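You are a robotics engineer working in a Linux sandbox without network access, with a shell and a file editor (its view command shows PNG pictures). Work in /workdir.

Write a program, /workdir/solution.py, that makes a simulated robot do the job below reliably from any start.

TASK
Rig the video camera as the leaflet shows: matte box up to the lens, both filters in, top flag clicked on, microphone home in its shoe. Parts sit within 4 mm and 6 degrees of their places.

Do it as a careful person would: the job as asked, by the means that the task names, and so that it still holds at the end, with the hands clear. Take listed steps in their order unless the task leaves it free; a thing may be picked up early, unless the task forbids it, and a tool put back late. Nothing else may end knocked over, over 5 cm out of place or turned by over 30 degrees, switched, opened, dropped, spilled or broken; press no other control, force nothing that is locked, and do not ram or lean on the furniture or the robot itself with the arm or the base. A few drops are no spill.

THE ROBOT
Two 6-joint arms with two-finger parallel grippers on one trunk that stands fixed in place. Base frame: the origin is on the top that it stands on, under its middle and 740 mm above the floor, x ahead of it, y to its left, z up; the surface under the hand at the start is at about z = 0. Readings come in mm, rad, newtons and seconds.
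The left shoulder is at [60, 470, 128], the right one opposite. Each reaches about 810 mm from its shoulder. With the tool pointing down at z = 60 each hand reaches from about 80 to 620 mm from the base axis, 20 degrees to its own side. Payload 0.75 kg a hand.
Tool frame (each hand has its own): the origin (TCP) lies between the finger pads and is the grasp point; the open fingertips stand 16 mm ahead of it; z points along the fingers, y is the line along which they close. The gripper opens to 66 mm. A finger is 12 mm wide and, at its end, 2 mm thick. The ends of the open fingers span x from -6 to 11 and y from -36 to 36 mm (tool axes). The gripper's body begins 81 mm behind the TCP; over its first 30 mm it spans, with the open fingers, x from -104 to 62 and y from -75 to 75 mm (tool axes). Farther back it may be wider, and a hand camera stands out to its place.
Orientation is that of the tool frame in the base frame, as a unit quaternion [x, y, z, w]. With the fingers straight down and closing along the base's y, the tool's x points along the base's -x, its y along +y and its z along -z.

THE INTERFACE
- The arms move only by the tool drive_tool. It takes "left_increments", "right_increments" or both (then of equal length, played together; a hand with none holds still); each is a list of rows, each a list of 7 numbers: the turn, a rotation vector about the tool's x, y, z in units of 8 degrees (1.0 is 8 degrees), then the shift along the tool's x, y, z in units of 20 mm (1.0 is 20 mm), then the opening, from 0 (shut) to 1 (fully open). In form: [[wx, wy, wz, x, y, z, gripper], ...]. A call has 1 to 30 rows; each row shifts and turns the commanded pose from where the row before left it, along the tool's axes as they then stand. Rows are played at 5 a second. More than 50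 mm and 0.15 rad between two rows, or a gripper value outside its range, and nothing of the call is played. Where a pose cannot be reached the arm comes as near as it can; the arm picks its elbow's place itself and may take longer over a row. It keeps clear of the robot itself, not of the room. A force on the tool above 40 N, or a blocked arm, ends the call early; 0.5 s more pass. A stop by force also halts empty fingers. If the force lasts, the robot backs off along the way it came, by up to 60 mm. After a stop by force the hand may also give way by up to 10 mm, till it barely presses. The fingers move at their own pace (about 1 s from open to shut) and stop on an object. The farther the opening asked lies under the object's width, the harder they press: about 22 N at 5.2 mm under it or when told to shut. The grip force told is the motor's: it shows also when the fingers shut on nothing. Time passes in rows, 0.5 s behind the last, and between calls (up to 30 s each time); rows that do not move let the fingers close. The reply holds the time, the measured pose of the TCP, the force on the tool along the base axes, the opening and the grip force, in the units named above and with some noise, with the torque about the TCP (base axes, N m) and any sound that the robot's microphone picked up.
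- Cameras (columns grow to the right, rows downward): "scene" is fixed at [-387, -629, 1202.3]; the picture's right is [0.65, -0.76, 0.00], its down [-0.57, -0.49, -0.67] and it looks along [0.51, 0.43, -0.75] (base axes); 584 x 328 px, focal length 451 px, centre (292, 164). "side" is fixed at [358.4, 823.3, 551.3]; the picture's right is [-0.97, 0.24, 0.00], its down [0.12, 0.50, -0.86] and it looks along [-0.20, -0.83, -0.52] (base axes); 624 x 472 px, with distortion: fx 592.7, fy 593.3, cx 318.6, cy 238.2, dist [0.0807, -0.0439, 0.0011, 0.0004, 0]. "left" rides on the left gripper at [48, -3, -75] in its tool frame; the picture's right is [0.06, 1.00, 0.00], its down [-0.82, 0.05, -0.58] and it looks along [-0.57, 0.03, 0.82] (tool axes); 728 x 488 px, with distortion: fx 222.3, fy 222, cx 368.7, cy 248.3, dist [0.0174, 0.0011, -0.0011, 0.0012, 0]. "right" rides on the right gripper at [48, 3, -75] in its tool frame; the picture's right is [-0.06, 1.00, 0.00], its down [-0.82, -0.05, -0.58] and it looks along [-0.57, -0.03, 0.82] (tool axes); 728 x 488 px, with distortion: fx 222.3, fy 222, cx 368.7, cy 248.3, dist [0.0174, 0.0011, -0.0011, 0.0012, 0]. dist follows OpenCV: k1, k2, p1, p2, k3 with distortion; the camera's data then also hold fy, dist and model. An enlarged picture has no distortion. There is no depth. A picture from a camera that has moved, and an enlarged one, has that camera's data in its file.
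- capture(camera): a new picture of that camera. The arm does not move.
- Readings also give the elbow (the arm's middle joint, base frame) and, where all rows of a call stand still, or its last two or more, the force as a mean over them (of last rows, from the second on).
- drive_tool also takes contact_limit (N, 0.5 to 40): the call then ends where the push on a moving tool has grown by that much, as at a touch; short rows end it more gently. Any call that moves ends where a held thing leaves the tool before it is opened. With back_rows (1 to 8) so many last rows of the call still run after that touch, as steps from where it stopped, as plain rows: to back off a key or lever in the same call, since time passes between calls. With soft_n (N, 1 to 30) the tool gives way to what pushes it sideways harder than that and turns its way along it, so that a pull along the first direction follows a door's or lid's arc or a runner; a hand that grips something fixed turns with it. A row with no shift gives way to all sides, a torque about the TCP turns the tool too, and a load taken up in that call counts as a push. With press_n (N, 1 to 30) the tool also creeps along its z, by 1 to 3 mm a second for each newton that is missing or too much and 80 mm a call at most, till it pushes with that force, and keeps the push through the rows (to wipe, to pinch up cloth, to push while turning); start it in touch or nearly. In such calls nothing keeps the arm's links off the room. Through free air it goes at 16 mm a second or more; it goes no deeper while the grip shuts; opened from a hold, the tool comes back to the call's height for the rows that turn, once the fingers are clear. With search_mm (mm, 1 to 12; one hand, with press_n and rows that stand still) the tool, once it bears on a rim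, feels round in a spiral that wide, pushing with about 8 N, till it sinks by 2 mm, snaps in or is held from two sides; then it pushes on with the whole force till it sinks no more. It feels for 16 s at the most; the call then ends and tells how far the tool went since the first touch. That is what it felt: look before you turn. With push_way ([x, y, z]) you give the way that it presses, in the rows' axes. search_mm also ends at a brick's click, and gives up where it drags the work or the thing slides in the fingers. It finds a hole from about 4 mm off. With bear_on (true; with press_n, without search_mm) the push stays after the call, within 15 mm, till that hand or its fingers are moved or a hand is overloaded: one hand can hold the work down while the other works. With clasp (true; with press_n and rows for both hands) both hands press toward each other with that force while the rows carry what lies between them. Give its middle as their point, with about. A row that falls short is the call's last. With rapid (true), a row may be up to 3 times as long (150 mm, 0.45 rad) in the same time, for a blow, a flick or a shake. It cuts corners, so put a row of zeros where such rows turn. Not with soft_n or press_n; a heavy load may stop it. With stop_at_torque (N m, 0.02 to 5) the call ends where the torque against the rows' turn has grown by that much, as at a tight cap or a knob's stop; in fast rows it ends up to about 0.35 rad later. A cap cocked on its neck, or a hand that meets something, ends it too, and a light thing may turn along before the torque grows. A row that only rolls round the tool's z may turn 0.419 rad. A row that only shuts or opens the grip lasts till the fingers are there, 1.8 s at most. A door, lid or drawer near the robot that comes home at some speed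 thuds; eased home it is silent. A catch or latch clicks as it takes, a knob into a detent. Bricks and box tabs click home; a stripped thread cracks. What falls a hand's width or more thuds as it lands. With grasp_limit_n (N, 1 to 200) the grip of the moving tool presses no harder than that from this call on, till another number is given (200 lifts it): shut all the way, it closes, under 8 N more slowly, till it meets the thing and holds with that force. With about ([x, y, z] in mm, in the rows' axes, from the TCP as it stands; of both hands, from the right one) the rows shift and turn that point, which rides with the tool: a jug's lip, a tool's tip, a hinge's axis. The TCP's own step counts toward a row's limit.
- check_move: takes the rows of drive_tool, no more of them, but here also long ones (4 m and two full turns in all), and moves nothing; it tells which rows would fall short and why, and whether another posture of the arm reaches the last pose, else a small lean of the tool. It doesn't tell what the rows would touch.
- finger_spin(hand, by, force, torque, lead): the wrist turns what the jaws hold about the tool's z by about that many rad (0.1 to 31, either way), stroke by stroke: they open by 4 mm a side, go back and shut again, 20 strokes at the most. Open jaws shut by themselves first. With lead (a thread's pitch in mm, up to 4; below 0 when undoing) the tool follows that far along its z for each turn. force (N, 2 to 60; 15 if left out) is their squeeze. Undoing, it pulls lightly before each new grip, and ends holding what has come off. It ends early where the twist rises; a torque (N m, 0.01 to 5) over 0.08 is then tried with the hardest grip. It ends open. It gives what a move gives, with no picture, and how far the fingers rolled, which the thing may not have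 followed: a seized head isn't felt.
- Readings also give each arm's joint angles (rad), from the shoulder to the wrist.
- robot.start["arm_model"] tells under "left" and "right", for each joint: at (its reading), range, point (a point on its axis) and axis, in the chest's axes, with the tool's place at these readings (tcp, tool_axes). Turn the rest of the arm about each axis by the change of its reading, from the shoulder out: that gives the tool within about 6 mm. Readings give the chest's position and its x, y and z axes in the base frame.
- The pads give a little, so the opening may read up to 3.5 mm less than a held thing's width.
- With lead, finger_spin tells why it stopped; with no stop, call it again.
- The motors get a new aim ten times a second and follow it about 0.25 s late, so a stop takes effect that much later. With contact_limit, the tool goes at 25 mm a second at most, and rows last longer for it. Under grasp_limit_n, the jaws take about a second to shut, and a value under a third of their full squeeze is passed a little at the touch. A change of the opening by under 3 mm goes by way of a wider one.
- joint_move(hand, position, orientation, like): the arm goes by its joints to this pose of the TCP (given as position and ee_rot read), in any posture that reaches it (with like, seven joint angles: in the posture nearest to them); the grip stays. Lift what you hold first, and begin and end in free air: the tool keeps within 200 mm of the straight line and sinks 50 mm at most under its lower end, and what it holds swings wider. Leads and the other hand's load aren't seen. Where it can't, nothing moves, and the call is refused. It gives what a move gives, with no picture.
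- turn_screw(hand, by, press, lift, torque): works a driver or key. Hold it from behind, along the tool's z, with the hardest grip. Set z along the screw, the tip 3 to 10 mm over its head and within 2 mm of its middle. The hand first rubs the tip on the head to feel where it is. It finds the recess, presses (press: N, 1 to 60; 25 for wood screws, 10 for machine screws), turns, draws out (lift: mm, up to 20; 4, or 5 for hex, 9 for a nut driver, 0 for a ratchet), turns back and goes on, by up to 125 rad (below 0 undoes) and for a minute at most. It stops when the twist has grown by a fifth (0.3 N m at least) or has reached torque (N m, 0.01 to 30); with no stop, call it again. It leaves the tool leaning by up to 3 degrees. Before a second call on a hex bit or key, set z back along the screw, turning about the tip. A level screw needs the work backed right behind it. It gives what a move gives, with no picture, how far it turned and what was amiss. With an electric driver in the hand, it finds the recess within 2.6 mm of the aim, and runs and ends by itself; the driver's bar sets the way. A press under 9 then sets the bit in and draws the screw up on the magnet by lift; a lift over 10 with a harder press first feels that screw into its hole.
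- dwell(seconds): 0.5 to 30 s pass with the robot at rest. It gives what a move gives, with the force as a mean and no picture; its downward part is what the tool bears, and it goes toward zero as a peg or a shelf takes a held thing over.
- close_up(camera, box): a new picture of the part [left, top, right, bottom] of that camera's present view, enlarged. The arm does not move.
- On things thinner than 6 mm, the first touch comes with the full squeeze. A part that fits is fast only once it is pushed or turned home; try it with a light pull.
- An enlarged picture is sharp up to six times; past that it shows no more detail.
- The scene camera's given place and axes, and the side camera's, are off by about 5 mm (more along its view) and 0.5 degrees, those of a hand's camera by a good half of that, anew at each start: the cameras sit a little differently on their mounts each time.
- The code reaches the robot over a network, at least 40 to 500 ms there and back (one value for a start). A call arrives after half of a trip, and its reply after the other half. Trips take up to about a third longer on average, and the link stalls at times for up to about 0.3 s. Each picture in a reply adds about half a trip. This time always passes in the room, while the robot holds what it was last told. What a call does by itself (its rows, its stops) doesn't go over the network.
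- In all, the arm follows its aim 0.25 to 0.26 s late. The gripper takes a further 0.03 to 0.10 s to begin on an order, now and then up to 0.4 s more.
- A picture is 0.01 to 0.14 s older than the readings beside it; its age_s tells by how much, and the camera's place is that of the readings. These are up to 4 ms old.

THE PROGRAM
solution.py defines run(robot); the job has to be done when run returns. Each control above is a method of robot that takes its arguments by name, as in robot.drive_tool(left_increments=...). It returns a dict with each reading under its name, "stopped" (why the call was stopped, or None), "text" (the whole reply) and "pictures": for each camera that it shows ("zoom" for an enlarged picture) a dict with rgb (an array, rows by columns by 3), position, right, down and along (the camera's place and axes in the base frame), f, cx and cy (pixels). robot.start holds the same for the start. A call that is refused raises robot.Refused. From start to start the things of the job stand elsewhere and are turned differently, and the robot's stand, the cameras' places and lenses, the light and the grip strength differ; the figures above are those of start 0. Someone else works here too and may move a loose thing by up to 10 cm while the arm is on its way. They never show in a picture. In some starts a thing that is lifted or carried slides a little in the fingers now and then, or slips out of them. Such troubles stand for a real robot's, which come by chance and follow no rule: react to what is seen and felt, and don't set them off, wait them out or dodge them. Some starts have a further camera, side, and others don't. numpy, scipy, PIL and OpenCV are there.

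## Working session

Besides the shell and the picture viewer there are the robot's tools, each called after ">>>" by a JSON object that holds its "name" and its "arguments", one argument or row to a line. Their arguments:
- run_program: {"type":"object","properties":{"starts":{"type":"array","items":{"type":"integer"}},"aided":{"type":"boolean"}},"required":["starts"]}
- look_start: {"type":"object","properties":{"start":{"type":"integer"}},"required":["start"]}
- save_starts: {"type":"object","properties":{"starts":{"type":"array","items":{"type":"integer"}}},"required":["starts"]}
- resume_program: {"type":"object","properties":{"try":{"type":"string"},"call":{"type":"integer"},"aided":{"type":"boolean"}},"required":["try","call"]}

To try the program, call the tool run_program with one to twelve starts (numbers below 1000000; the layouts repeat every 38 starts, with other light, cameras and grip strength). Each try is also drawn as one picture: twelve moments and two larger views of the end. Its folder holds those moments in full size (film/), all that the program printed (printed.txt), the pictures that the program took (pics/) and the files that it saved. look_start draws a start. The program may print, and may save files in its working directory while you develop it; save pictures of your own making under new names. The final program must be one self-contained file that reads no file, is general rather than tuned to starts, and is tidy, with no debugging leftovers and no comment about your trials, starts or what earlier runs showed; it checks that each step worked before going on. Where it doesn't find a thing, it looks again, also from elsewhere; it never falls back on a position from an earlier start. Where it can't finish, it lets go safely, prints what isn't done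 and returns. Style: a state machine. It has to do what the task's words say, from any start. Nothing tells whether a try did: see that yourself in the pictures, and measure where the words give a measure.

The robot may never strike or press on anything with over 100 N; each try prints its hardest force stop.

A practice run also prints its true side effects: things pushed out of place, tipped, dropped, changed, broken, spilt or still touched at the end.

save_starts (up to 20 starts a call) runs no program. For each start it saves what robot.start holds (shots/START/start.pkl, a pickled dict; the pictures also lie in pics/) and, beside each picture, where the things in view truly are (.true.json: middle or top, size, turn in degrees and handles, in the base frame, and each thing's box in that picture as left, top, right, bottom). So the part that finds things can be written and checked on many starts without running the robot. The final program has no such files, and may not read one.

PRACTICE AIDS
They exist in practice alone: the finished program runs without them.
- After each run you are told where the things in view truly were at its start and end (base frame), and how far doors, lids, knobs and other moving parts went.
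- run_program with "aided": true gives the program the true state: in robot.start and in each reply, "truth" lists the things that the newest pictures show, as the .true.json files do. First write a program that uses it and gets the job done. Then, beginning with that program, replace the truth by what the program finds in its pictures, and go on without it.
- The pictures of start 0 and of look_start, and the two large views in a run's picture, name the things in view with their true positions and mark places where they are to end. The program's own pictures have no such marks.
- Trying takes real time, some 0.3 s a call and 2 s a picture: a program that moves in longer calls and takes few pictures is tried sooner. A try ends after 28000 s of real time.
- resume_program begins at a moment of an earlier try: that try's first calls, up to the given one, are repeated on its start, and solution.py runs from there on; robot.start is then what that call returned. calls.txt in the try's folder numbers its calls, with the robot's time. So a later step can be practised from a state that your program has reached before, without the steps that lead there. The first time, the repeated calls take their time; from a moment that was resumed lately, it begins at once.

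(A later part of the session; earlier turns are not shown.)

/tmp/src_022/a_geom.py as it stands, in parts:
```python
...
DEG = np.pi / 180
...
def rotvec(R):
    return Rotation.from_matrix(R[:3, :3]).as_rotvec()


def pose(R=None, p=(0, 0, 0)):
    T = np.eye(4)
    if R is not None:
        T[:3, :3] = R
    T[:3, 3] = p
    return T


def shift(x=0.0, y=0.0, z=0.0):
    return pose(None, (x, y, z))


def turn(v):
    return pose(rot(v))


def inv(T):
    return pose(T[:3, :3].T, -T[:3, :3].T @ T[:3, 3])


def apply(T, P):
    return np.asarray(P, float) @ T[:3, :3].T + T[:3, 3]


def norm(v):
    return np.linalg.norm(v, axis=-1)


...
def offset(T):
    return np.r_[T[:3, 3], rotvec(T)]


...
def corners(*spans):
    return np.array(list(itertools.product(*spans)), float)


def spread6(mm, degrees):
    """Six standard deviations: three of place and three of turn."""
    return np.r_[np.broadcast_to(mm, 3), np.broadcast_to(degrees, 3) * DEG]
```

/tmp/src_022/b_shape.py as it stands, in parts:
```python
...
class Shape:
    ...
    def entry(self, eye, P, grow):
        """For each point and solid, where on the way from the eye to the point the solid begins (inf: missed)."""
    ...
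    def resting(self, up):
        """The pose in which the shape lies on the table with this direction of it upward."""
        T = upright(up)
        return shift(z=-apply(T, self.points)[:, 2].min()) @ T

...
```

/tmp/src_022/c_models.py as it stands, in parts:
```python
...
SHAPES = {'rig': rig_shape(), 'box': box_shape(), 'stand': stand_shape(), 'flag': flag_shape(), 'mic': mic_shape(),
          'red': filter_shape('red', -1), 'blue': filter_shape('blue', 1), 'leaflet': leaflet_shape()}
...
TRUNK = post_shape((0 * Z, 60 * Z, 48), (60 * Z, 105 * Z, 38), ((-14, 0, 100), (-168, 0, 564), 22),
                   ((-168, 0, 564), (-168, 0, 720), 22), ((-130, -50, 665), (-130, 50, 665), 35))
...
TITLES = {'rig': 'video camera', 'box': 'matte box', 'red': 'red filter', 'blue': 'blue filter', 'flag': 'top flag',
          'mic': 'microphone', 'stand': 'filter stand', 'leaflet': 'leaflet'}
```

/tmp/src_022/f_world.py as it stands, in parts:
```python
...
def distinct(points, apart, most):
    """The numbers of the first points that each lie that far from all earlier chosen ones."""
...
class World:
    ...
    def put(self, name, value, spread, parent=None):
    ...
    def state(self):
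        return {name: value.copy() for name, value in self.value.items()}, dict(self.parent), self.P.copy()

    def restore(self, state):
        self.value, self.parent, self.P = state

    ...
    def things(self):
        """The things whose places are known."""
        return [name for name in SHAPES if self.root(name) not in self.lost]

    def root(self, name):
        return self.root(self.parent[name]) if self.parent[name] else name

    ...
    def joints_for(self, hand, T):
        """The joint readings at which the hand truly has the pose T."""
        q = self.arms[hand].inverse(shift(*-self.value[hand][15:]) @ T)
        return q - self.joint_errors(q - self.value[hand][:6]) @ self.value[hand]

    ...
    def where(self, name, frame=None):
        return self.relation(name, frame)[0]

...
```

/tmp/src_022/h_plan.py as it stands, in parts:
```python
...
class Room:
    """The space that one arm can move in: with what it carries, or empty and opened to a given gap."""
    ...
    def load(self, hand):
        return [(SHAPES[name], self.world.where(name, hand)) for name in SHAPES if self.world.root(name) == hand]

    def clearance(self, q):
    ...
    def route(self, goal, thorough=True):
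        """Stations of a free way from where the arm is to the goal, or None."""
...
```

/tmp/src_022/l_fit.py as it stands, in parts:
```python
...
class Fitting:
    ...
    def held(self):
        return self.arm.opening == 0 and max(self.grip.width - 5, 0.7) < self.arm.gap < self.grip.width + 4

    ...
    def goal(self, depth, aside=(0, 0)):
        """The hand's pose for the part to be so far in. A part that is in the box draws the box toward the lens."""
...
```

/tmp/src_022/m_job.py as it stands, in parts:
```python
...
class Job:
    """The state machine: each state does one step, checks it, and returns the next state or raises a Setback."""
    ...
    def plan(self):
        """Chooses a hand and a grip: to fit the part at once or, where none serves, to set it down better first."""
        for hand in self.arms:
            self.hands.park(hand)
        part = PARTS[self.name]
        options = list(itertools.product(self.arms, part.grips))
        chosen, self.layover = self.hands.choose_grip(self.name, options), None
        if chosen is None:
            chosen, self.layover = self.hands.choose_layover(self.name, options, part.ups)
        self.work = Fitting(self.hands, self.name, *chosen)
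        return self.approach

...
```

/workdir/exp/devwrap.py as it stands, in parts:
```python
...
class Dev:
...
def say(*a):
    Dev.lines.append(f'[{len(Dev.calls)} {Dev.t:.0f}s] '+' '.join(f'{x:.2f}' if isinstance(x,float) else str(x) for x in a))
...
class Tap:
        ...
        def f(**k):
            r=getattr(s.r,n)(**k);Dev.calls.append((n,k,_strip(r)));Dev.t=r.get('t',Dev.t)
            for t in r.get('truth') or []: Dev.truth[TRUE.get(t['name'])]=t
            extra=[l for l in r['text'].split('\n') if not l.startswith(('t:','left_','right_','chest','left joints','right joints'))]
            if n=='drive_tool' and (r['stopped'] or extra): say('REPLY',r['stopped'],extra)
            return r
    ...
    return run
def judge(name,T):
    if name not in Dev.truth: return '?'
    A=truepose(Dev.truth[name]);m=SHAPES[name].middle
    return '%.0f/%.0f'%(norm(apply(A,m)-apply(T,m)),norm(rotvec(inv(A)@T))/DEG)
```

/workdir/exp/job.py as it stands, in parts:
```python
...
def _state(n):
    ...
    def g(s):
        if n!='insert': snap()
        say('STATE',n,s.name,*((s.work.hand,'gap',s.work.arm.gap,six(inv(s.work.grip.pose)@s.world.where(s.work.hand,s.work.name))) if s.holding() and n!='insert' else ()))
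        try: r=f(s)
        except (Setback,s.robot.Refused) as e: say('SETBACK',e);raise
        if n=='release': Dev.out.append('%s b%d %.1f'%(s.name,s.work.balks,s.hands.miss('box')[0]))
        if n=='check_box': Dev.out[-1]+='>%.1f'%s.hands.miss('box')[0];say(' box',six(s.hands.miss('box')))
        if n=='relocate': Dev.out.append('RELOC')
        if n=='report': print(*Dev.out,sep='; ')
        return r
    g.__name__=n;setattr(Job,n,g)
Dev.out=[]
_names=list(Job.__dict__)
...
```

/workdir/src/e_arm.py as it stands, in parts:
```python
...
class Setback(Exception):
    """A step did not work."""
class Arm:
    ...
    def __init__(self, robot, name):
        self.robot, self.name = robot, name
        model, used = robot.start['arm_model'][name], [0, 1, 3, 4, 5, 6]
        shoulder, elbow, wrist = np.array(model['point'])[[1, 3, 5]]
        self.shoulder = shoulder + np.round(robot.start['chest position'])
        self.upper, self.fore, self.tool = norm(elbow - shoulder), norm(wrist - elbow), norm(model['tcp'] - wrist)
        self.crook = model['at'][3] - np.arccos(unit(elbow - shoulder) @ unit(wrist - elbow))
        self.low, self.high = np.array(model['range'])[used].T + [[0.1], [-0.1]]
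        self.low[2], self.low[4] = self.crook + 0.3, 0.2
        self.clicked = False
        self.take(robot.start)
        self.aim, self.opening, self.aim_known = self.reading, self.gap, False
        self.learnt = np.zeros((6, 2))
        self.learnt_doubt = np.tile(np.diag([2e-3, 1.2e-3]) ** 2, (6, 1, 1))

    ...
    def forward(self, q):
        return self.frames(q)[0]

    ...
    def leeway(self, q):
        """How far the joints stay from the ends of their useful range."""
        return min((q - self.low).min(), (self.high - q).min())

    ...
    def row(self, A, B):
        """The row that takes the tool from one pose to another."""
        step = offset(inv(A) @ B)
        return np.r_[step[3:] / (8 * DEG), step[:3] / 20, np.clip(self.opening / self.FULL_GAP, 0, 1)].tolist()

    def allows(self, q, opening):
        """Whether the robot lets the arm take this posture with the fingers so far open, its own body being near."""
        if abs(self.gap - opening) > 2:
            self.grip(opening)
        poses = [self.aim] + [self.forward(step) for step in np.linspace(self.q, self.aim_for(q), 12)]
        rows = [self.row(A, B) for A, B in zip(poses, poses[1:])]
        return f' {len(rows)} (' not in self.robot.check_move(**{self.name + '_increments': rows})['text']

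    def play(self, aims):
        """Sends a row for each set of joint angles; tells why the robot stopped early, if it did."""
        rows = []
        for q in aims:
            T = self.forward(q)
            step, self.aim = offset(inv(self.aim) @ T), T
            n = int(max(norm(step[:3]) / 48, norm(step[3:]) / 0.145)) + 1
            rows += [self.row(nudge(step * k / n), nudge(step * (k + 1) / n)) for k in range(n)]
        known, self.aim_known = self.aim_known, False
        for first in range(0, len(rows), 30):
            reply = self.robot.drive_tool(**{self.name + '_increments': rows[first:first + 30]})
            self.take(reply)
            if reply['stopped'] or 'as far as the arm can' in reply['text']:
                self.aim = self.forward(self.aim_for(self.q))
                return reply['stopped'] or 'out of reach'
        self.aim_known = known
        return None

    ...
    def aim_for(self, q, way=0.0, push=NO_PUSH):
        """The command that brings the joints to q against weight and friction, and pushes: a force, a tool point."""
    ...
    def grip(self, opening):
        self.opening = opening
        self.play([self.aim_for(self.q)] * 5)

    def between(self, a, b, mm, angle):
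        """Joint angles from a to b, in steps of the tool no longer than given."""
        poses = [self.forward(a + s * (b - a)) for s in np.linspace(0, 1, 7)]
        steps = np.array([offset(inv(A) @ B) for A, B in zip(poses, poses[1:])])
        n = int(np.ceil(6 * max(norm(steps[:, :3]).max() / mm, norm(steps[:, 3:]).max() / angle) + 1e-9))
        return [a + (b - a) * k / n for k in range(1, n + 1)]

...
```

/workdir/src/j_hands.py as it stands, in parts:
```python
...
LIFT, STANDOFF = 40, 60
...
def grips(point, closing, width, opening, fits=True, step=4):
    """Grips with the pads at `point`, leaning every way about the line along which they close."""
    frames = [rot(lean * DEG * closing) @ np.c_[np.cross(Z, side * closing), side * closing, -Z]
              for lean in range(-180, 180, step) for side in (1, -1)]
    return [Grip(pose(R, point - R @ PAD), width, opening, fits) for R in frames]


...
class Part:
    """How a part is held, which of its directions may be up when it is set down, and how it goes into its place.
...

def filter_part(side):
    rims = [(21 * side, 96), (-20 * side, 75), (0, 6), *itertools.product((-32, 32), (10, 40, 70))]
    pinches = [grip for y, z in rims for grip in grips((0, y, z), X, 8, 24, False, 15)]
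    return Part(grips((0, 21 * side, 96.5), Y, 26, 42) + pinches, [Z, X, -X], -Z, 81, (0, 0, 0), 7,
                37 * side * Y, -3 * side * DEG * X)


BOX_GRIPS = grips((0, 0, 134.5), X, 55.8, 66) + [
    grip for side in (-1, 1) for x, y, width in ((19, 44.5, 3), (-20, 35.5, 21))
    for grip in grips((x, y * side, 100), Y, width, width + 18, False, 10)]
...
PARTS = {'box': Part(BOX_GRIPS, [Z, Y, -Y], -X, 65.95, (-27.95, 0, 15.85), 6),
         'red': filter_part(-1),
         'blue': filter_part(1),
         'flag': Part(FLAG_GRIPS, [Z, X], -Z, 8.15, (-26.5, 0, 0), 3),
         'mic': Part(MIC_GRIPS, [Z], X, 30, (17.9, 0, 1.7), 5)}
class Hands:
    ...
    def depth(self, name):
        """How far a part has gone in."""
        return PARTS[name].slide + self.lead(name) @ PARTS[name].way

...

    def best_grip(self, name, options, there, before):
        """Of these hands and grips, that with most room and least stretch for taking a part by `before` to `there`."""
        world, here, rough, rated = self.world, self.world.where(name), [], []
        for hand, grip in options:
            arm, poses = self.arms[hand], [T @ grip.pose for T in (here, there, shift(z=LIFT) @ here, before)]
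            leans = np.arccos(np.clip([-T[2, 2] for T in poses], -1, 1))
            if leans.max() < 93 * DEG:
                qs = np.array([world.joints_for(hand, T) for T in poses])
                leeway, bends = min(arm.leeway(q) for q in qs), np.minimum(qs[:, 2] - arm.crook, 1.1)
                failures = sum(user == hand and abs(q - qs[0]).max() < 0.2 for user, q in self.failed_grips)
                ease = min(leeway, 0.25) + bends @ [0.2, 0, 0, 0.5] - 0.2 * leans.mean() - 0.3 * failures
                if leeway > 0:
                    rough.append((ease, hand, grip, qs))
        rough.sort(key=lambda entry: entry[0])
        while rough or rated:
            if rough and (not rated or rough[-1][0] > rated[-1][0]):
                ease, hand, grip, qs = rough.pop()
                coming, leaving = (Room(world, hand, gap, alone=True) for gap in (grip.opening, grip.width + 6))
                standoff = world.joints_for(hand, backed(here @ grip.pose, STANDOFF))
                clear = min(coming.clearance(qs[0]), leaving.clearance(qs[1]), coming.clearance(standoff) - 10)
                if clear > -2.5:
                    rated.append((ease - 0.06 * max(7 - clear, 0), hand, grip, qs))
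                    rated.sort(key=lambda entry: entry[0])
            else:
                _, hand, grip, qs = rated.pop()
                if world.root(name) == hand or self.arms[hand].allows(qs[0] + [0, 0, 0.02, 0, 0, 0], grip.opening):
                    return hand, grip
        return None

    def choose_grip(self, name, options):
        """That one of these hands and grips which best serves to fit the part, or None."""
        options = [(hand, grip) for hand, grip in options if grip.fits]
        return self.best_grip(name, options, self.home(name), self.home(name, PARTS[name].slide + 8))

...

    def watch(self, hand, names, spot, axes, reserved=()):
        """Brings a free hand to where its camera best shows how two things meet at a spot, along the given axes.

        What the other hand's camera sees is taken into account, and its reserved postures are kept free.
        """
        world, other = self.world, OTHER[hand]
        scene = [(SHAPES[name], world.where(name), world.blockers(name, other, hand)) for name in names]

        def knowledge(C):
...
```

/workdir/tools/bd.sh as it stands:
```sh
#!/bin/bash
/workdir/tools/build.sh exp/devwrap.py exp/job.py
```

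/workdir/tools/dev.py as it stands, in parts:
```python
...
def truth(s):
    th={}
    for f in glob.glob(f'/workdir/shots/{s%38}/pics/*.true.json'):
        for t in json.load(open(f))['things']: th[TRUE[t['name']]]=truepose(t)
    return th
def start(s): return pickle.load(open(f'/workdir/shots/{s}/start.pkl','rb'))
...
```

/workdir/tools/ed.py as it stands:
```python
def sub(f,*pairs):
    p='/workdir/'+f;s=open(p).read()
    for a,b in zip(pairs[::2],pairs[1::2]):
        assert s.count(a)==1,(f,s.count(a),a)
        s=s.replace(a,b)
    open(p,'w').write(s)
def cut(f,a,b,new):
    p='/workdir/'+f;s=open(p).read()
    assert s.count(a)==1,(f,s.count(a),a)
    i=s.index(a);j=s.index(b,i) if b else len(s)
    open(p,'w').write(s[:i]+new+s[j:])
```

```bash
cd /workdir; PYTHONPATH=tools python3 - <<'E'
from ed import *
cut('src/e_arm.py','    def allows(self','    def play(self','''    def allows(self, q, opening):
        """Whether the robot lets the arm take this posture with the fingers so far open, its own body being near."""
        key = *q.round(3), opening
        if key not in self.verdicts:
            if abs(self.gap - opening) > 2:
                self.grip(opening)
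            poses = [self.aim] + [self.forward(step) for step in np.linspace(self.q, self.aim_for(q), 12)]
            rows = [self.row(A, B) for A, B in zip(poses, poses[1:])]
            reply = self.robot.check_move(**{self.name + '_increments': rows})
            self.verdicts[key] = f' {len(rows)} (' not in reply['text']
        return self.verdicts[key]

''')
sub('src/e_arm.py','        self.clicked = False\n','        self.clicked, self.verdicts = False, {}\n')
sub('src/j_hands.py','def best_grip(self, name, options, there, before):','def best_grip(self, name, options, there, before, ask=True):',
'''                if world.root(name) == hand or self.arms[hand].allows(qs[0] + [0, 0, 0.02, 0, 0, 0], grip.opening):
''','''                drawn_in = qs[0] + [0, 0, 0.02, 0, 0, 0]
                if not ask or world.root(name) == hand or self.arms[hand].allows(drawn_in, grip.opening):
''')
cut('src/j_hands.py','    def choose_grip(','    def watch(','''    def options(self, name):
        return list(itertools.product(self.arms, PARTS[name].grips))

    def choose_grip(self, name, options, ask=True):
        """That one of these hands and grips which best serves to fit the part, or None."""
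        options = [(hand, grip) for hand, grip in options if grip.fits]
        return self.best_grip(name, options, self.home(name), self.home(name, PARTS[name].slide + 8), ask)

    def serves(self, name, T):
        """Whether a part could be fitted from that pose."""
        before = self.world.state()
        self.world.put(name, T, np.zeros(6))
        chosen = self.choose_grip(name, self.options(name), ask=False)
        self.world.restore(before)
        return chosen is not None

    def layovers(self, name, ups):
        """Poses for a part at free places on the table, the handiest and those most like its final one first."""
        world, shape, home, found = self.world, SHAPES[name], self.home(name), []
        spots = corners(range(80, 521, 40), range(-520, 481, 40), [15])
        others = [(SHAPES[thing], world.where(thing)) for thing in world.things() if thing != name]
        for other, T in [(TRUNK, np.eye(4))] + others:
            spots = spots[other.depth(apply(inv(T), spots)) < -shape.reach - 35]
        radii = np.array([norm((spots - arm.shoulder)[:, :2]) for arm in self.arms.values()])
        for stretch in (*radii, radii.max(0)):
            bother = abs(stretch - 330) + 0.5 * norm(spots - home[:3, 3]) + 1000 * (radii.min(0) < 220)
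            order = np.argsort(bother)
            for k, up, yaw in itertools.product(order[distinct(spots[order], 70, 4)], ups, range(0, 360, 20)):
                T = turn(yaw * DEG * Z) @ shape.resting(up)
                T = shift(*(spots[k] - apply(T, shape.middle))[:2]) @ T
                found.append((3 * np.arccos(up[2]) + norm(rotvec(inv(home) @ T)) + 0.004 * bother[k], T))
        return [T for _, T in sorted(found, key=lambda entry: entry[0])]

    def choose_layover(self, name, options, ups):
        """A hand and grip, and a pose on the table in which to set a part down, if possible one to fit it from."""
        world, here = self.world, self.world.where(name)
        postures = [(hand, grip, world.joints_for(hand, here @ grip.pose)) for hand, grip in options
                    if (here @ grip.pose)[2, 2] < 0]
        usable = [(hand, grip) for hand, grip, q in postures
                  if self.arms[hand].leeway(q) > 0 and Room(world, hand, grip.opening, alone=True).clearance(q) > -2.5]
        usable, second_best = usable[::len(usable) // 60 | 1], None
        for T in self.layovers(name, ups):
            chosen = self.best_grip(name, usable, T, shift(z=LIFT) @ T)
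            if chosen and self.serves(name, T):
                return chosen, T
            if chosen and not second_best and norm(offset(inv(here) @ T) / spread6(60, 30)) > 1:
                second_best = chosen, T
        if not second_best:
            raise Setback(f'there is no way to grip the {TITLES[name]} and set it down better')
        return second_best

''')
sub('src/m_job.py','''        part = PARTS[self.name]
        options = list(itertools.product(self.arms, part.grips))
''','''        options = self.hands.options(self.name)
''','options, part.ups)','options, PARTS[self.name].ups)')
E
(python3 tools/chain.py red 0 25 > /tmp/r.txt &  python3 tools/chain.py blue 1 25 > /tmp/b.txt; wait); cat /tmp/r.txt /tmp/b.txt;  python3 tools/grips.py $(seq 0 37) | cut -d'|' -f2,3 | awk '{printf "%s%s %s%s, ", $1,$2,$(NF-5),$(NF-4)}'
```

```text
0 32 -X(459,86,34) l26>-X(320,280,4) FIT l lean56 2s
1 24 -X(479,256,31) FIT l lean56 0s
2 18 -X(210,-134,4) r26>-X(320,-520,4) r26>+Z(320,-520,53) FIT r lean0 4s
3 27 +X(425,124,23) l26>+Z(160,160,53) FIT r lean40 1s
4 9 -X(506,265,24) FIT l lean60 0s
5 25 -X(538,274,34) NOWAY 2s
6 9 -X(405,240,25) FIT l lean56 0s
7 10 +X(444,93,20) FIT r lean68 0s
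8 24 +X(336,263,4) l26>+X(160,80,4) FIT r lean92 2s
9 31 -X(531,213,32) l26>-X(160,160,4) FIT l lean60 1s
10 10 -X(377,119,34) r26>+Z(320,-320,53) FIT r lean0 1s
11 6 -X(324,310,28) l26>-X(480,480,4) FIT l lean60 11s
12 7 -X(469,303,31) l26>+Z(160,160,53) FIT r lean40 1s
13 36 +X(369,255,34) l26>+Z(280,480,53) FIT l lean40 1s
14 34 -X(220,371,30) l26>-X(80,160,4) FIT l lean60 3s
15 33 +X(455,447,4) l26>+Z(160,160,53) FIT r lean40 1s
16 37 +X(402,320,34) l26>+X(120,-120,4) FIT r lean72 4s
17 0 +X(177,-128,4) FIT r lean72 0s
18 16 -X(246,149,4) FIT l lean48 0s
19 3 +X(462,68,4) l26>+Z(360,320,53) FIT l lean56 1s
20 0 +X(255,300,23) l26>+Z(440,480,53) FIT l lean28 1s
21 37 +X(379,305,30) l8>+Z(280,-200,53) FIT r lean32 1s
22 23 -X(401,339,34) FIT l lean44 0s
23 23 -X(429,314,34) l26>+Z(160,80,53) FIT l lean36 1s
24 23 -X(320,277,20) l26>+Z(120,-120,53) FIT l lean36 1s
24
0 17 +X(335,134,31) l26>+Z(120,200,53) FIT r lean40 1s
1 1 +X(421,86,4) l26>+X(160,-80,4) FIT r lean88 1s
2 11 -X(347,201,28) FIT l lean44 0s
3 9 -X(410,242,24) l26>-X(160,120,4) FIT l lean60 1s
4 33 +X(517,278,34) l26>+Z(160,160,53) FIT r lean44 1s
5 30 -X(436,227,26) FIT l lean64 0s
6 7 +X(446,66,4) l26>+X(160,80,4) FIT r lean88 2s
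7 1 -X(489,191,24) l26>+Z(120,-160,53) FIT r lean36 1s
8 11 -X(345,151,23) FIT l lean44 0s
9 9 +X(283,278,4) l26>+X(160,40,4) FIT r lean92 2s
10 27 -X(319,155,34) FIT l lean60 0s
11 28 -X(400,220,34) l26>+Z(160,-160,53) FIT r lean32 1s
12 21 +X(521,119,4) FIT r lean32 0s
13 15 +X(333,215,34) l26>+Z(200,280,53) FIT l lean52 1s
14 33 +X(506,361,34) l26>+X(200,-160,4) FIT r lean88 3s
15 34 -X(218,255,23) NOWAY 1s
16 8 -X(270,267,27) FIT l lean56 0s
17 36 +X(362,279,34) l26>+Z(80,160,53) FIT r lean40 1s
18 18 -X(98,-154,4) r26>+Z(320,-520,53) FIT r lean36 2s
19 7 +X(459,200,34) l26>+Z(160,240,53) FIT r lean56 1s
20 14 -X(344,226,34) l26>-X(400,400,4) FIT l lean60 2s
21 28 -X(309,229,23) l26>+Z(160,-160,53) FIT r lean32 1s
22 36 -X(297,379,22) FIT l lean52 0s
23 34 -X(266,324,34) FIT l lean60 0s
24 30 +X(376,126,34) l26>+Z(360,360,53) FIT l lean56 1s
24
l28 28r0, l36 48r0, r40 56r0, l48 40r0, l36 48r0, l36 48r0, l36 48r0, l36 48r0, l36 48r0, l36 48r0, l44 60r0, l28 28r0, r44 60r0, l36 48r0, l40 48r0, l48 56r0, l24 24r0, l48 56r0, l44 48r0, l48 60r0, r48 56r0, l40 48r0, l36 48r0, l36 48r0, l36 48r0, l36 48r0, l36 48r0, l48 60r0, l48 60r0, l36 48r0, l48 56r0, l36 48r0, r40 52r0, l36 48r0, l40 48r0, l40 48r0, l40 48r0, l36 48r0, 
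```

```bash
cd /workdir; python3 - <<'E'
import pickle
for s in (33,25,31):
    S,calls,fits=pickle.load(open(f'/workdir/runs/021_start{s}/log.pkl','rb'))
    last={}
    for c in calls:
        for t in c[2].get('truth') or []: last[t['name']]=t
    print(last['red filter']);print(last['blue filter'])
E
```

```text
{'name': 'red filter', 'centre': [454.0, 229.0, 20.0], 'size': [8.0, 74.0, 106.0], 'yaw': 61.0, 'tilt': 109, 'foot_top_z': [-5.0, 45.0]}
{'name': 'blue filter', 'centre': [512.0, 342.0, 61.0], 'size': [8.0, 74.0, 106.0], 'yaw': -105.0, 'tilt': 0, 'foot_top_z': [8.0, 114.0]}
{'name': 'red filter', 'centre': [317.0, 2.0, 136.0], 'size': [8.0, 74.0, 106.0], 'yaw': -90.0, 'tilt': 0, 'foot_top_z': [83.0, 189.0]}
{'name': 'blue filter', 'centre': [501.0, 263.0, 34.0], 'size': [8.0, 74.0, 106.0], 'yaw': 79.0, 'tilt': 90, 'foot_top_z': [30.0, 38.0]}
{'name': 'red filter', 'centre': [503.0, 274.0, 72.0], 'size': [8.0, 74.0, 106.0], 'yaw': -85.0, 'tilt': 37, 'foot_top_z': [24.0, 120.0]}
{'name': 'blue filter', 'centre': [486.0, 294.0, 61.0], 'size': [8.0, 74.0, 106.0], 'yaw': -81.0, 'tilt': 5, 'foot_top_z': [8.0, 114.0]}
```

```bash
cd /workdir; PYTHONPATH=tools python3 - <<'E'
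from ed import *
cut('src/j_hands.py','def filter_part(side):','BOX_GRIPS = ','''def filter_part(side):
    """A filter is fitted by the edges of its tab; one that has fallen may also be pinched by its frame."""
    by_tab = [grip._replace(fits=grip.pose[2, 2] < -0.35) for grip in grips((0, 21 * side, 96.5), Y, 26, 42)]
    rims = [(21 * side, 96), (-20 * side, 75), (0, 6), *itertools.product((-32, 32), (10, 40, 70))]
    pinches = [grip for y, z in rims for grip in grips((0, y, z), X, 8, 24, False, 15)]
    return Part(by_tab + pinches, [Z, X, -X], -Z, 81, (0, 0, 0), 7, 37 * side * Y, -3 * side * DEG * X)


''')
cut('exp/devwrap.py','def judge(name,T):',None,'''def judge(name,T):
    if name not in Dev.truth: return '?'
    t=Dev.truth[name];m=SHAPES[name].middle
    return '%.0f/%.0f/%.0f'%(norm(t['centre']-apply(T,m)),np.arccos(np.clip(T[2,2],-1,1))/DEG-t.get('tilt',0),(np.arctan2(T[1,0],T[0,0])/DEG-t['yaw']+180)%360-180)
def desc(name,T):
    u=T[2,:3];k=abs(u).argmax();m=apply(T,SHAPES[name].middle)
    return '%s%s%.0f(%.0f,%.0f,%.0f)'%('+-'[int(u[k]<0)],'XYZ'[k],np.arccos(min(abs(u[k]),1))/DEG,*m)
''')
sub('exp/job.py',"        if n=='relocate': Dev.out.append('RELOC')\n","""        if n=='relocate': Dev.out.append('RELOC')
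        if n=='plan':
            T=s.world.where(s.name);t='[%d] %s %s %s%.0f lean%.0f >%s'%(len(Dev.calls),desc(s.name,T),judge(s.name,T),s.work.hand[0],s.work.grip.width,np.arccos(-(T@s.work.grip.pose)[2,2])/DEG,'fit' if s.layover is None else desc(s.name,s.layover));say('PLAN',t)
            if s.name in s.finder.fallen or s.layover is not None: print(' ',t)
""")
E
cat > exp/slips.py <<'E'
_carry=Job.carry
def _carry2(s):
    w=s.work
    if SLIP.get(s.name,0)>0:
        SLIP[s.name]-=1
        rnd=np.random.default_rng(int(abs(s.robot.start['pictures']['scene']['position'][0]*100))+sum(SLIP.values())+SEED)
        q=s.world.joints_for(w.hand,shift(z=36*(s.name=='mic'))@w.goal(-36));st=Room(s.world,w.hand).route(q)
        qs=[w.arm.q]
        for b in st: qs+=w.arm.between(qs[-1],b,10,.05)
        qs=qs[:2+int(len(qs)*rnd.uniform()**2)]
        w.arm.play([w.arm.aim_for(q) for q in qs])
        w.arm.grip(min(66,w.grip.width+9));w.arm.grip(0);say('SIMSLIP',s.name,w.arm.gap);s.setbacks=0;s.attempts[s.name]=0
        if not w.held(): raise Setback('SIM %s [%d] %s'%(s.name,len(Dev.calls),desc(s.name,s.world.where(s.name))))
    return _carry(s)
_carry2.__name__='carry';Job.carry=_carry2
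SEED=0
SLIP=dict(red=2,blue=2,flag=1,mic=1)
E
tools/build.sh exp/devwrap.py exp/job.py exp/slips.py
```

```text
2217 solution.py
```

>>> {"name": "run_program", "arguments": {
  "starts": [71,54,0,5,12,22,27,34],
  "aided": true
}}

```text
start 71: the program ran to its end; ended at 915 s after 384 calls; force stops 0; side effects: none; picture: runs/024_start71/film.png
truly, at the start (base frame, mm): matte box middle [145.0, -162.0, 75.0], turned -142.0 degrees; red filter middle [500.0, 295.0, 61.0], turned -105.0 degrees; blue filter middle [512.0, 342.0, 61.0], turned -105.0 degrees; orange microphone middle [305.0, 261.0, 22.0], turned -157.0 degrees; top flag middle [136.0, -325.0, 8.0], turned 112.0 degrees; video camera middle [318.0, 70.0, 88.0], turned -90.0 degrees; leaflet middle [523.0, 2.0, 133.0], turned -89.0 degrees; filter stand middle [506.0, 318.0, 15.0], turned -105.0 degrees
truly, at the end (base frame, mm): matte box middle [318.0, -17.0, 97.0], turned -90.0 degrees; red filter middle [2.0, 69.0, 37.0], turned -82.0 degrees; blue filter middle [392.0, 379.0, 4.0], turned 20.0 degrees; orange microphone middle [305.0, 261.0, 22.0], turned -157.0 degrees; top flag middle [136.0, -325.0, 8.0], turned 112.0 degrees; video camera middle [318.0, 70.0, 88.0], turned -90.0 degrees; filter stand middle [506.0, 318.0, 15.0], turned -105.0 degrees
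carry: SIM red [95] +Z2(481,293,156)
  [107] +Z12(471,278,85) 63/-78/139 l26 lean8 >fit
  [117] +Z16(436,313,29) 39/-74/48 l26 lean32 >fit
  [124] +Z20(420,325,7) 63/-70/49 l26 lean52 >fit
  [135] +X2(459,327,32) 20/-1/4 l26 lean73 >+Z0(120,120,53)
  [149] +X0(462,316,35) 13/0/-150 l26 lean54 >+Z0(120,120,53)
  [173] +Z0(120,117,52) 16/0/1 r26 lean36 >fit
carry: SIM red [188] +Z1(112,87,188)
plan: there is no way to grip the red filter and set it down better
plan: there is no way to grip the red filter and set it down better
plan: there is no way to grip the red filter and set it down better
plan: there is no way to grip the red filter and set it down better
plan: there is no way to grip the red filter and set it down better
plan: there is no way to grip the red filter and set it down better
plan: there is no way to grip the red filter and set it down better
plan: there is no way to grip the red filter and set it down better
plan: there is no way to grip the red filter and set it down better
Not in place: red filter, blue filter, top flag, microphone
box b0 0.2>0.2; RELOC; RELOC; RELOC; RELOC

start 54: the program ran to its end; ended at 906 s after 351 calls; force stops 0; side effects: none; picture: runs/024_start54/film.png
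truly, at the start (base frame, mm): matte box middle [64.0, -135.0, 75.0], turned 157.0 degrees; red filter middle [268.0, 301.0, 61.0], turned -67.0 degrees; blue filter middle [249.0, 346.0, 61.0], turned -67.0 degrees; orange microphone middle [133.0, 335.0, 22.0], turned -80.0 degrees; top flag middle [164.0, -140.0, 8.0], turned -1.0 degrees; filter stand middle [258.0, 324.0, 15.0], turned -67.0 degrees; video camera middle [118.0, 70.0, 88.0], turned -90.0 degrees; leaflet middle [371.0, -9.0, 133.0], turned -90.0 degrees
truly, at the end (base frame, mm): matte box middle [118.0, -19.0, 97.0], turned -91.0 degrees; red filter middle [118.0, 1.0, 136.0], turned -91.0 degrees; blue filter middle [163.0, 227.0, 13.0], turned -90.0 degrees; orange microphone middle [133.0, 335.0, 22.0], turned -80.0 degrees; top flag middle [164.0, -140.0, 8.0], turned -1.0 degrees; filter stand middle [258.0, 325.0, 15.0], turned -67.0 degrees; video camera middle [118.0, 70.0, 88.0], turned -90.0 degrees
carry: the right arm was stopped on its way (stopped in row 9 (right hand): the held thing left the tool; the commanded pose is now the measured one)
  [41] -Z2(75,-137,111) 37/178/-1 r3 lean18 >+Y0(360,-360,46)
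  [51] +Z0(74,-143,75) 1/0/-1 r56 lean0 >fit
carry: SIM red [130] +Z1(271,250,162)
  [141] +Z0(262,249,52) 12/0/-1 l26 lean24 >fit
carry: SIM red [156] +Z0(256,198,193)
  [167] +Z0(254,199,52) 12/0/-1 l26 lean24 >fit
carry: SIM blue [252] +Z1(292,235,236)
  [264] +Y26(189,181,17) 43/12/174 l8 lean35 >+Z0(440,320,53)
  [271] +Y24(188,178,9) 50/10/174 l8 lean45 >+Z0(400,440,53)
plan: there is no way to grip the blue filter and set it down better
  [291] -X9(177,224,11) 10/-0/-0 l26 lean58 >-X0(400,400,4)
approach: the hand does not get to the blue filter
plan: there is no way to grip the blue filter and set it down better
plan: there is no way to grip the blue filter and set it down better
plan: there is no way to grip the blue filter and set it down better
plan: there is no way to grip the blue filter and set it down better
plan: there is no way to grip the blue filter and set it down better
Not in place: blue filter, top flag, microphone
RELOC; box b0 0.5>0.6; red b0 1.6>1.7; RELOC; RELOC

start 0: the program ran to its end; ended at 577 s after 206 calls; force stops 1, the hardest at 50 N; side effects: none; picture: runs/024_start0/film.png
truly, at the start (base frame, mm): matte box middle [185.0, -155.0, 75.0], turned 160.0 degrees; red filter middle [310.0, 344.0, 61.0], turned -118.0 degrees; blue filter middle [333.0, 387.0, 61.0], turned -118.0 degrees; orange microphone middle [342.0, 211.0, 22.0], turned 107.0 degrees; top flag middle [386.0, -307.0, 8.0], turned 42.0 degrees; video camera middle [218.0, 70.0, 88.0], turned -90.0 degrees; filter stand middle [322.0, 366.0, 15.0], turned -118.0 degrees; leaflet middle [498.0, 4.0, 133.0], turned -90.0 degrees
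truly, at the end (base frame, mm): matte box middle [218.0, -18.0, 97.0], turned -91.0 degrees; red filter middle [339.0, 137.0, 4.0], turned 48.0 degrees; blue filter middle [333.0, 387.0, 61.0], turned -118.0 degrees; orange microphone middle [346.0, 237.0, 22.0], turned 152.0 degrees; top flag middle [386.0, -307.0, 8.0], turned 42.0 degrees; filter stand middle [321.0, 366.0, 15.0], turned -118.0 degrees; video camera middle [218.0, 70.0, 88.0], turned -90.0 degrees
carry: SIM red [101] +Z8(291,90,262)
  [115] +Y43(318,84,56) 77/-43/-88 l8 lean5 >+Z0(80,-160,53)
plan: there is no way to grip the red filter and set it down better
plan: there is no way to grip the red filter and set it down better
plan: there is no way to grip the red filter and set it down better
plan: there is no way to grip the red filter and set it down better
plan: there is no way to grip the red filter and set it down better
plan: there is no way to grip the red filter and set it down better
plan: there is no way to grip the red filter and set it down better
plan: there is no way to grip the red filter and set it down better
Not in place: red filter, blue filter, top flag, microphone
box b0 0.1>0.7; RELOC

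start 5: the program ran to its end; ended at 1713 s after 688 calls; force stops 0; side effects: none; picture: runs/024_start5/film.png
truly, at the start (base frame, mm): matte box middle [179.0, -85.0, 75.0], turned -160.0 degrees; red filter middle [431.0, 345.0, 61.0], turned -63.0 degrees; blue filter middle [410.0, 388.0, 61.0], turned -63.0 degrees; orange microphone middle [137.0, 178.0, 22.0], turned 105.0 degrees; top flag middle [239.0, -266.0, 8.0], turned -174.0 degrees; video camera middle [318.0, 70.0, 88.0], turned -90.0 degrees; filter stand middle [421.0, 367.0, 15.0], turned -63.0 degrees
truly, at the end (base frame, mm): matte box middle [318.0, -18.0, 97.0], turned -90.0 degrees; red filter middle [318.0, 2.0, 136.0], turned -90.0 degrees; blue filter middle [318.0, -11.0, 136.0], turned -90.0 degrees; orange microphone middle [318.0, 134.0, 190.0], turned -91.0 degrees; top flag middle [318.0, -61.0, 172.0], turned -90.0 degrees; filter stand middle [421.0, 367.0, 15.0], turned -63.0 degrees; video camera middle [318.0, 70.0, 88.0], turned -90.0 degrees
carry: SIM red [109] +Z2(435,195,259)
  [120] +Z0(435,194,52) 1/0/0 l26 lean36 >fit
carry: SIM red [134] +Z1(447,181,197)
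  [145] +Z6(440,167,42) 16/-78/-177 l26 lean18 >fit
grasp: the red filter is not held as it should be
plan: there is no way to grip the red filter and set it down better
  [175] -Y6(423,169,43) 1/-0/-180 l26 lean87 >+Z0(240,320,53)
grasp: the red filter is not held as it should be
  [200] +Y6(424,168,42) 2/-0/0 l8 lean6 >+Z0(240,320,53)
  [219] +Z0(239,319,52) 1/0/-0 l26 lean36 >fit
carry: SIM blue [304] +Z3(429,191,277)
  [324] -X0(439,129,6) 3/0/-83 l26 lean2 >+Z0(80,-160,53)
  [348] +Z1(75,-161,51) 59/-89/178 r26 lean32 >fit
  [357] +X0(80,-126,7) 3/-0/-109 r26 lean26 >fit
carry: SIM blue [376] +Z22(187,-47,294)
plan: there is no way to grip the blue filter and set it down better
  [397] -X0(121,-72,3) 1/-0/-5 r26 lean10 >-X0(160,0,4)
  [419] -X0(159,2,4) 3/0/-162 l26 lean10 >+Z0(80,-160,53)
  [443] +Z1(76,-159,49) 4/1/-1 r26 lean41 >fit
carry: SIM flag [524] +Z27(293,-168,151)
  [535] +Z0(312,-164,7) 1/0/0 r42 lean20 >fit
carry: SIM mic [610] +Z2(208,157,212)
  [621] -Y7(179,94,12) 1/1/1 l23 lean9 >fit
The video camera is rigged.
box b1 -0.0>0.3; red b0 0.6>0.3; RELOC; blue b0 -0.6>-0.3; flag b1 0.6>0.3; mic b0 0.3>0.9

start 12: the program ran to its end; ended at 1110 s after 468 calls; force stops 3, the hardest at 50 N; side effects: none; picture: runs/024_start12/film.png
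truly, at the start (base frame, mm): matte box middle [66.0, -213.0, 75.0], turned 151.0 degrees; red filter middle [280.0, 183.0, 61.0], turned -75.0 degrees; blue filter middle [267.0, 229.0, 61.0], turned -75.0 degrees; orange microphone middle [123.0, 119.0, 22.0], turned 128.0 degrees; top flag middle [237.0, -319.0, 8.0], turned 100.0 degrees; video camera middle [268.0, -80.0, 88.0], turned -90.0 degrees; filter stand middle [274.0, 206.0, 15.0], turned -75.0 degrees; leaflet middle [536.0, -272.0, 133.0], turned -91.0 degrees
truly, at the end (base frame, mm): matte box middle [268.0, -167.0, 97.0], turned -90.0 degrees; red filter middle [269.0, -147.0, 136.0], turned -90.0 degrees; blue filter middle [501.0, 193.0, 4.0], turned 109.0 degrees; orange microphone middle [120.0, 116.0, 22.0], turned 129.0 degrees; top flag middle [237.0, -319.0, 8.0], turned 100.0 degrees; filter stand middle [275.0, 203.0, 15.0], turned -76.0 degrees; leaflet middle [536.0, -272.0, 133.0], turned -91.0 degrees; video camera middle [268.0, -80.0, 88.0], turned -90.0 degrees
carry: SIM red [109] +Z1(283,185,102)
  [126] +X0(181,161,4) 2/0/23 l26 lean2 >+Z0(400,360,53)
  [146] +Z0(401,360,51) 56/-90/-180 l26 lean56 >fit
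  [156] -X0(396,330,4) 1/-0/-106 l26 lean2 >+Z0(80,-160,53)
  [181] +Z1(78,-161,57) 4/1/1 r26 lean1 >fit
carry: SIM red [195] +Z2(163,-125,265)
  [206] +Z0(165,-127,52) 3/0/0 r26 lean0 >fit
carry: SIM blue [290] +Z2(300,177,159)
  [312] -X0(501,193,3) 1/0/17 l26 lean18 >+Z0(80,-160,53)
approach: the left arm was stopped on its way (stopped in row 19 (left hand): the force on the tool passed its limit at 40 N (the readings are from after the stop); the commanded pose is now the measured one)
  [336] -Z41(419,249,67) 117/49/3 l26 lean26 >-X0(400,360,4)
  [345] +X10(470,187,22) 37/5/157 l26 lean47 >+Z0(400,360,53)
grasp: the blue filter is not held as it should be
  [368] -X1(500,196,6) 4/-0/-29 l26 lean22 >+Z0(80,-160,53)
approach: the left arm was stopped on its way (stopped in row 18 (left hand): the force on the tool passed its limit at 40 N (the readings are from after the stop); the commanded pose is now the measured one)
  [387] +Z37(421,257,75) 125/-53/-177 l26 lean89 >fit
plan: there is no way to grip the blue filter and set it down better
  [414] -X0(502,195,3) 2/0/100 l26 lean18 >+Z0(80,-160,53)
approach: the left arm was stopped on its way (stopped in row 20 (left hand): the force on the tool passed its limit at 50 N (the readings are from after the stop); the commanded pose is now the measured one)
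  [438] -Z39(437,253,61) 105/51/2 l26 lean16 >-X0(400,360,4)
  [447] +X9(469,191,23) 38/4/162 l26 lean38 >+Z0(400,360,53)
grasp: the blue filter is not held as it should be
Not in place: blue filter, top flag, microphone
box b0 0.4>0.2; RELOC; red b0 0.1>0.0; RELOC; RELOC; RELOC

start 22: the program ran to its end; ended at 1082 s after 376 calls; force stops 0; side effects: none; picture: runs/024_start22/film.png
truly, at the start (base frame, mm): matte box middle [148.0, 16.0, 75.0], turned 158.0 degrees; red filter middle [477.0, 266.0, 61.0], turned -63.0 degrees; blue filter middle [455.0, 309.0, 61.0], turned -63.0 degrees; orange microphone middle [304.0, 343.0, 22.0], turned -84.0 degrees; top flag middle [215.0, -284.0, 8.0], turned 115.0 degrees; video camera middle [318.0, 70.0, 88.0], turned -90.0 degrees; filter stand middle [466.0, 288.0, 15.0], turned -63.0 degrees; leaflet middle [511.0, -161.0, 133.0], turned -91.0 degrees
truly, at the end (base frame, mm): matte box middle [318.0, -17.0, 97.0], turned -90.0 degrees; red filter middle [418.0, 169.0, 4.0], turned 12.0 degrees; blue filter middle [455.0, 309.0, 61.0], turned -63.0 degrees; orange microphone middle [304.0, 343.0, 22.0], turned -84.0 degrees; top flag middle [215.0, -284.0, 8.0], turned 115.0 degrees; video camera middle [318.0, 70.0, 88.0], turned -90.0 degrees; filter stand middle [466.0, 288.0, 15.0], turned -63.0 degrees; leaflet middle [511.0, -161.0, 133.0], turned -91.0 degrees
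carry: SIM red [110] +Z2(417,107,284)
  [121] +X1(418,169,4) 0/1/40 l26 lean27 >+Z0(160,240,53)
approach: the hand does not get to the red filter
plan: there is no way to grip the red filter and set it down better
plan: there is no way to grip the red filter and set it down better
plan: there is no way to grip the red filter and set it down better
plan: there is no way to grip the red filter and set it down better
plan: there is no way to grip the red filter and set it down better
plan: there is no way to grip the red filter and set it down better
plan: there is no way to grip the red filter and set it down better
plan: there is no way to grip the red filter and set it down better
Not in place: red filter, blue filter, top flag, microphone
box b0 0.3>0.2

start 27: the program ran to its end; ended at 764 s after 321 calls; force stops 0; side effects: none; picture: runs/024_start27/film.png
truly, at the start (base frame, mm): matte box middle [306.0, -266.0, 75.0], turned -72.0 degrees; red filter middle [343.0, 164.0, 61.0], turned -68.0 degrees; blue filter middle [325.0, 208.0, 61.0], turned -68.0 degrees; orange microphone middle [464.0, 103.0, 22.0], turned -149.0 degrees; top flag middle [74.0, -255.0, 8.0], turned 177.0 degrees; video camera middle [318.0, -30.0, 88.0], turned -90.0 degrees; filter stand middle [334.0, 186.0, 15.0], turned -68.0 degrees; leaflet middle [600.0, -169.0, 133.0], turned -90.0 degrees
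truly, at the end (base frame, mm): matte box middle [318.0, -117.0, 97.0], turned -90.0 degrees; red filter middle [319.0, -97.0, 136.0], turned -90.0 degrees; blue filter middle [414.0, -32.0, 12.0], turned -10.0 degrees; orange microphone middle [464.0, 103.0, 22.0], turned -149.0 degrees; top flag middle [74.0, -255.0, 8.0], turned 177.0 degrees; filter stand middle [334.0, 186.0, 15.0], turned -68.0 degrees
carry: SIM red [94] +Z2(345,142,135)
  [106] +Z39(364,101,51) 56/39/0 l26 lean55 >+Z0(160,-120,53)
plan: there is no way to grip the red filter and set it down better
  [122] +Z0(337,139,81) 2/0/0 l26 lean52 >fit
carry: SIM red [136] +Z1(315,137,244)
  [149] -Y0(396,147,37) 1/-0/-0 l8 lean60 >+Z0(160,-120,53)
  [171] +Z0(160,162,53) 1/0/-1 r26 lean40 >fit
carry: SIM blue [256] +Z2(320,-46,285)
plan: there is no way to grip the blue filter and set it down better
plan: there is no way to grip the blue filter and set it down better
plan: there is no way to grip the blue filter and set it down better
plan: there is no way to grip the blue filter and set it down better
plan: there is no way to grip the blue filter and set it down better
plan: there is no way to grip the blue filter and set it down better
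plan: there is no way to grip the blue filter and set it down better
plan: there is no way to grip the blue filter and set it down better
plan: there is no way to grip the blue filter and set it down better
Not in place: blue filter, top flag, microphone
box b0 0.4>0.3; RELOC; red b0 0.2>0.2

start 34: the program ran to its end; ended at 339 s after 178 calls; force stops 0; side effects: none; picture: runs/024_start34/film.png
truly, at the start (base frame, mm): matte box middle [324.0, -214.0, 75.0], turned -82.0 degrees; red filter middle [251.0, 299.0, 61.0], turned -120.0 degrees; blue filter middle [275.0, 340.0, 61.0], turned -120.0 degrees; orange microphone middle [411.0, 201.0, 22.0], turned 37.0 degrees; top flag middle [256.0, -371.0, 8.0], turned -130.0 degrees; video camera middle [268.0, 20.0, 88.0], turned -90.0 degrees; filter stand middle [263.0, 320.0, 15.0], turned -120.0 degrees; leaflet middle [538.0, -137.0, 133.0], turned -93.0 degrees
truly, at the end (base frame, mm): matte box middle [268.0, -67.0, 97.0], turned -90.0 degrees; red filter middle [165.0, 360.0, 4.0], turned 136.0 degrees; blue filter middle [275.0, 340.0, 61.0], turned -120.0 degrees; orange microphone middle [411.0, 201.0, 22.0], turned 37.0 degrees; top flag middle [256.0, -371.0, 8.0], turned -130.0 degrees; filter stand middle [263.0, 320.0, 15.0], turned -120.0 degrees; video camera middle [268.0, 20.0, 88.0], turned -90.0 degrees; leaflet middle [538.0, -137.0, 133.0], turned -93.0 degrees
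carry: SIM red [111] +Z5(260,290,128)
  [121] +Z3(254,305,54) 116/-87/104 l26 lean35 >fit
  [128] +Z28(236,294,52) 108/-62/104 l26 lean67 >fit
plan: there is no way to grip the red filter and set it down better
plan: there is no way to grip the red filter and set it down better
plan: there is no way to grip the red filter and set it down better
plan: there is no way to grip the red filter and set it down better
plan: there is no way to grip the red filter and set it down better
plan: there is no way to grip the red filter and set it down better
plan: there is no way to grip the red filter and set it down better
Not in place: red filter, blue filter, top flag, microphone
box b0 0.2>0.2; RELOC; RELOC
```

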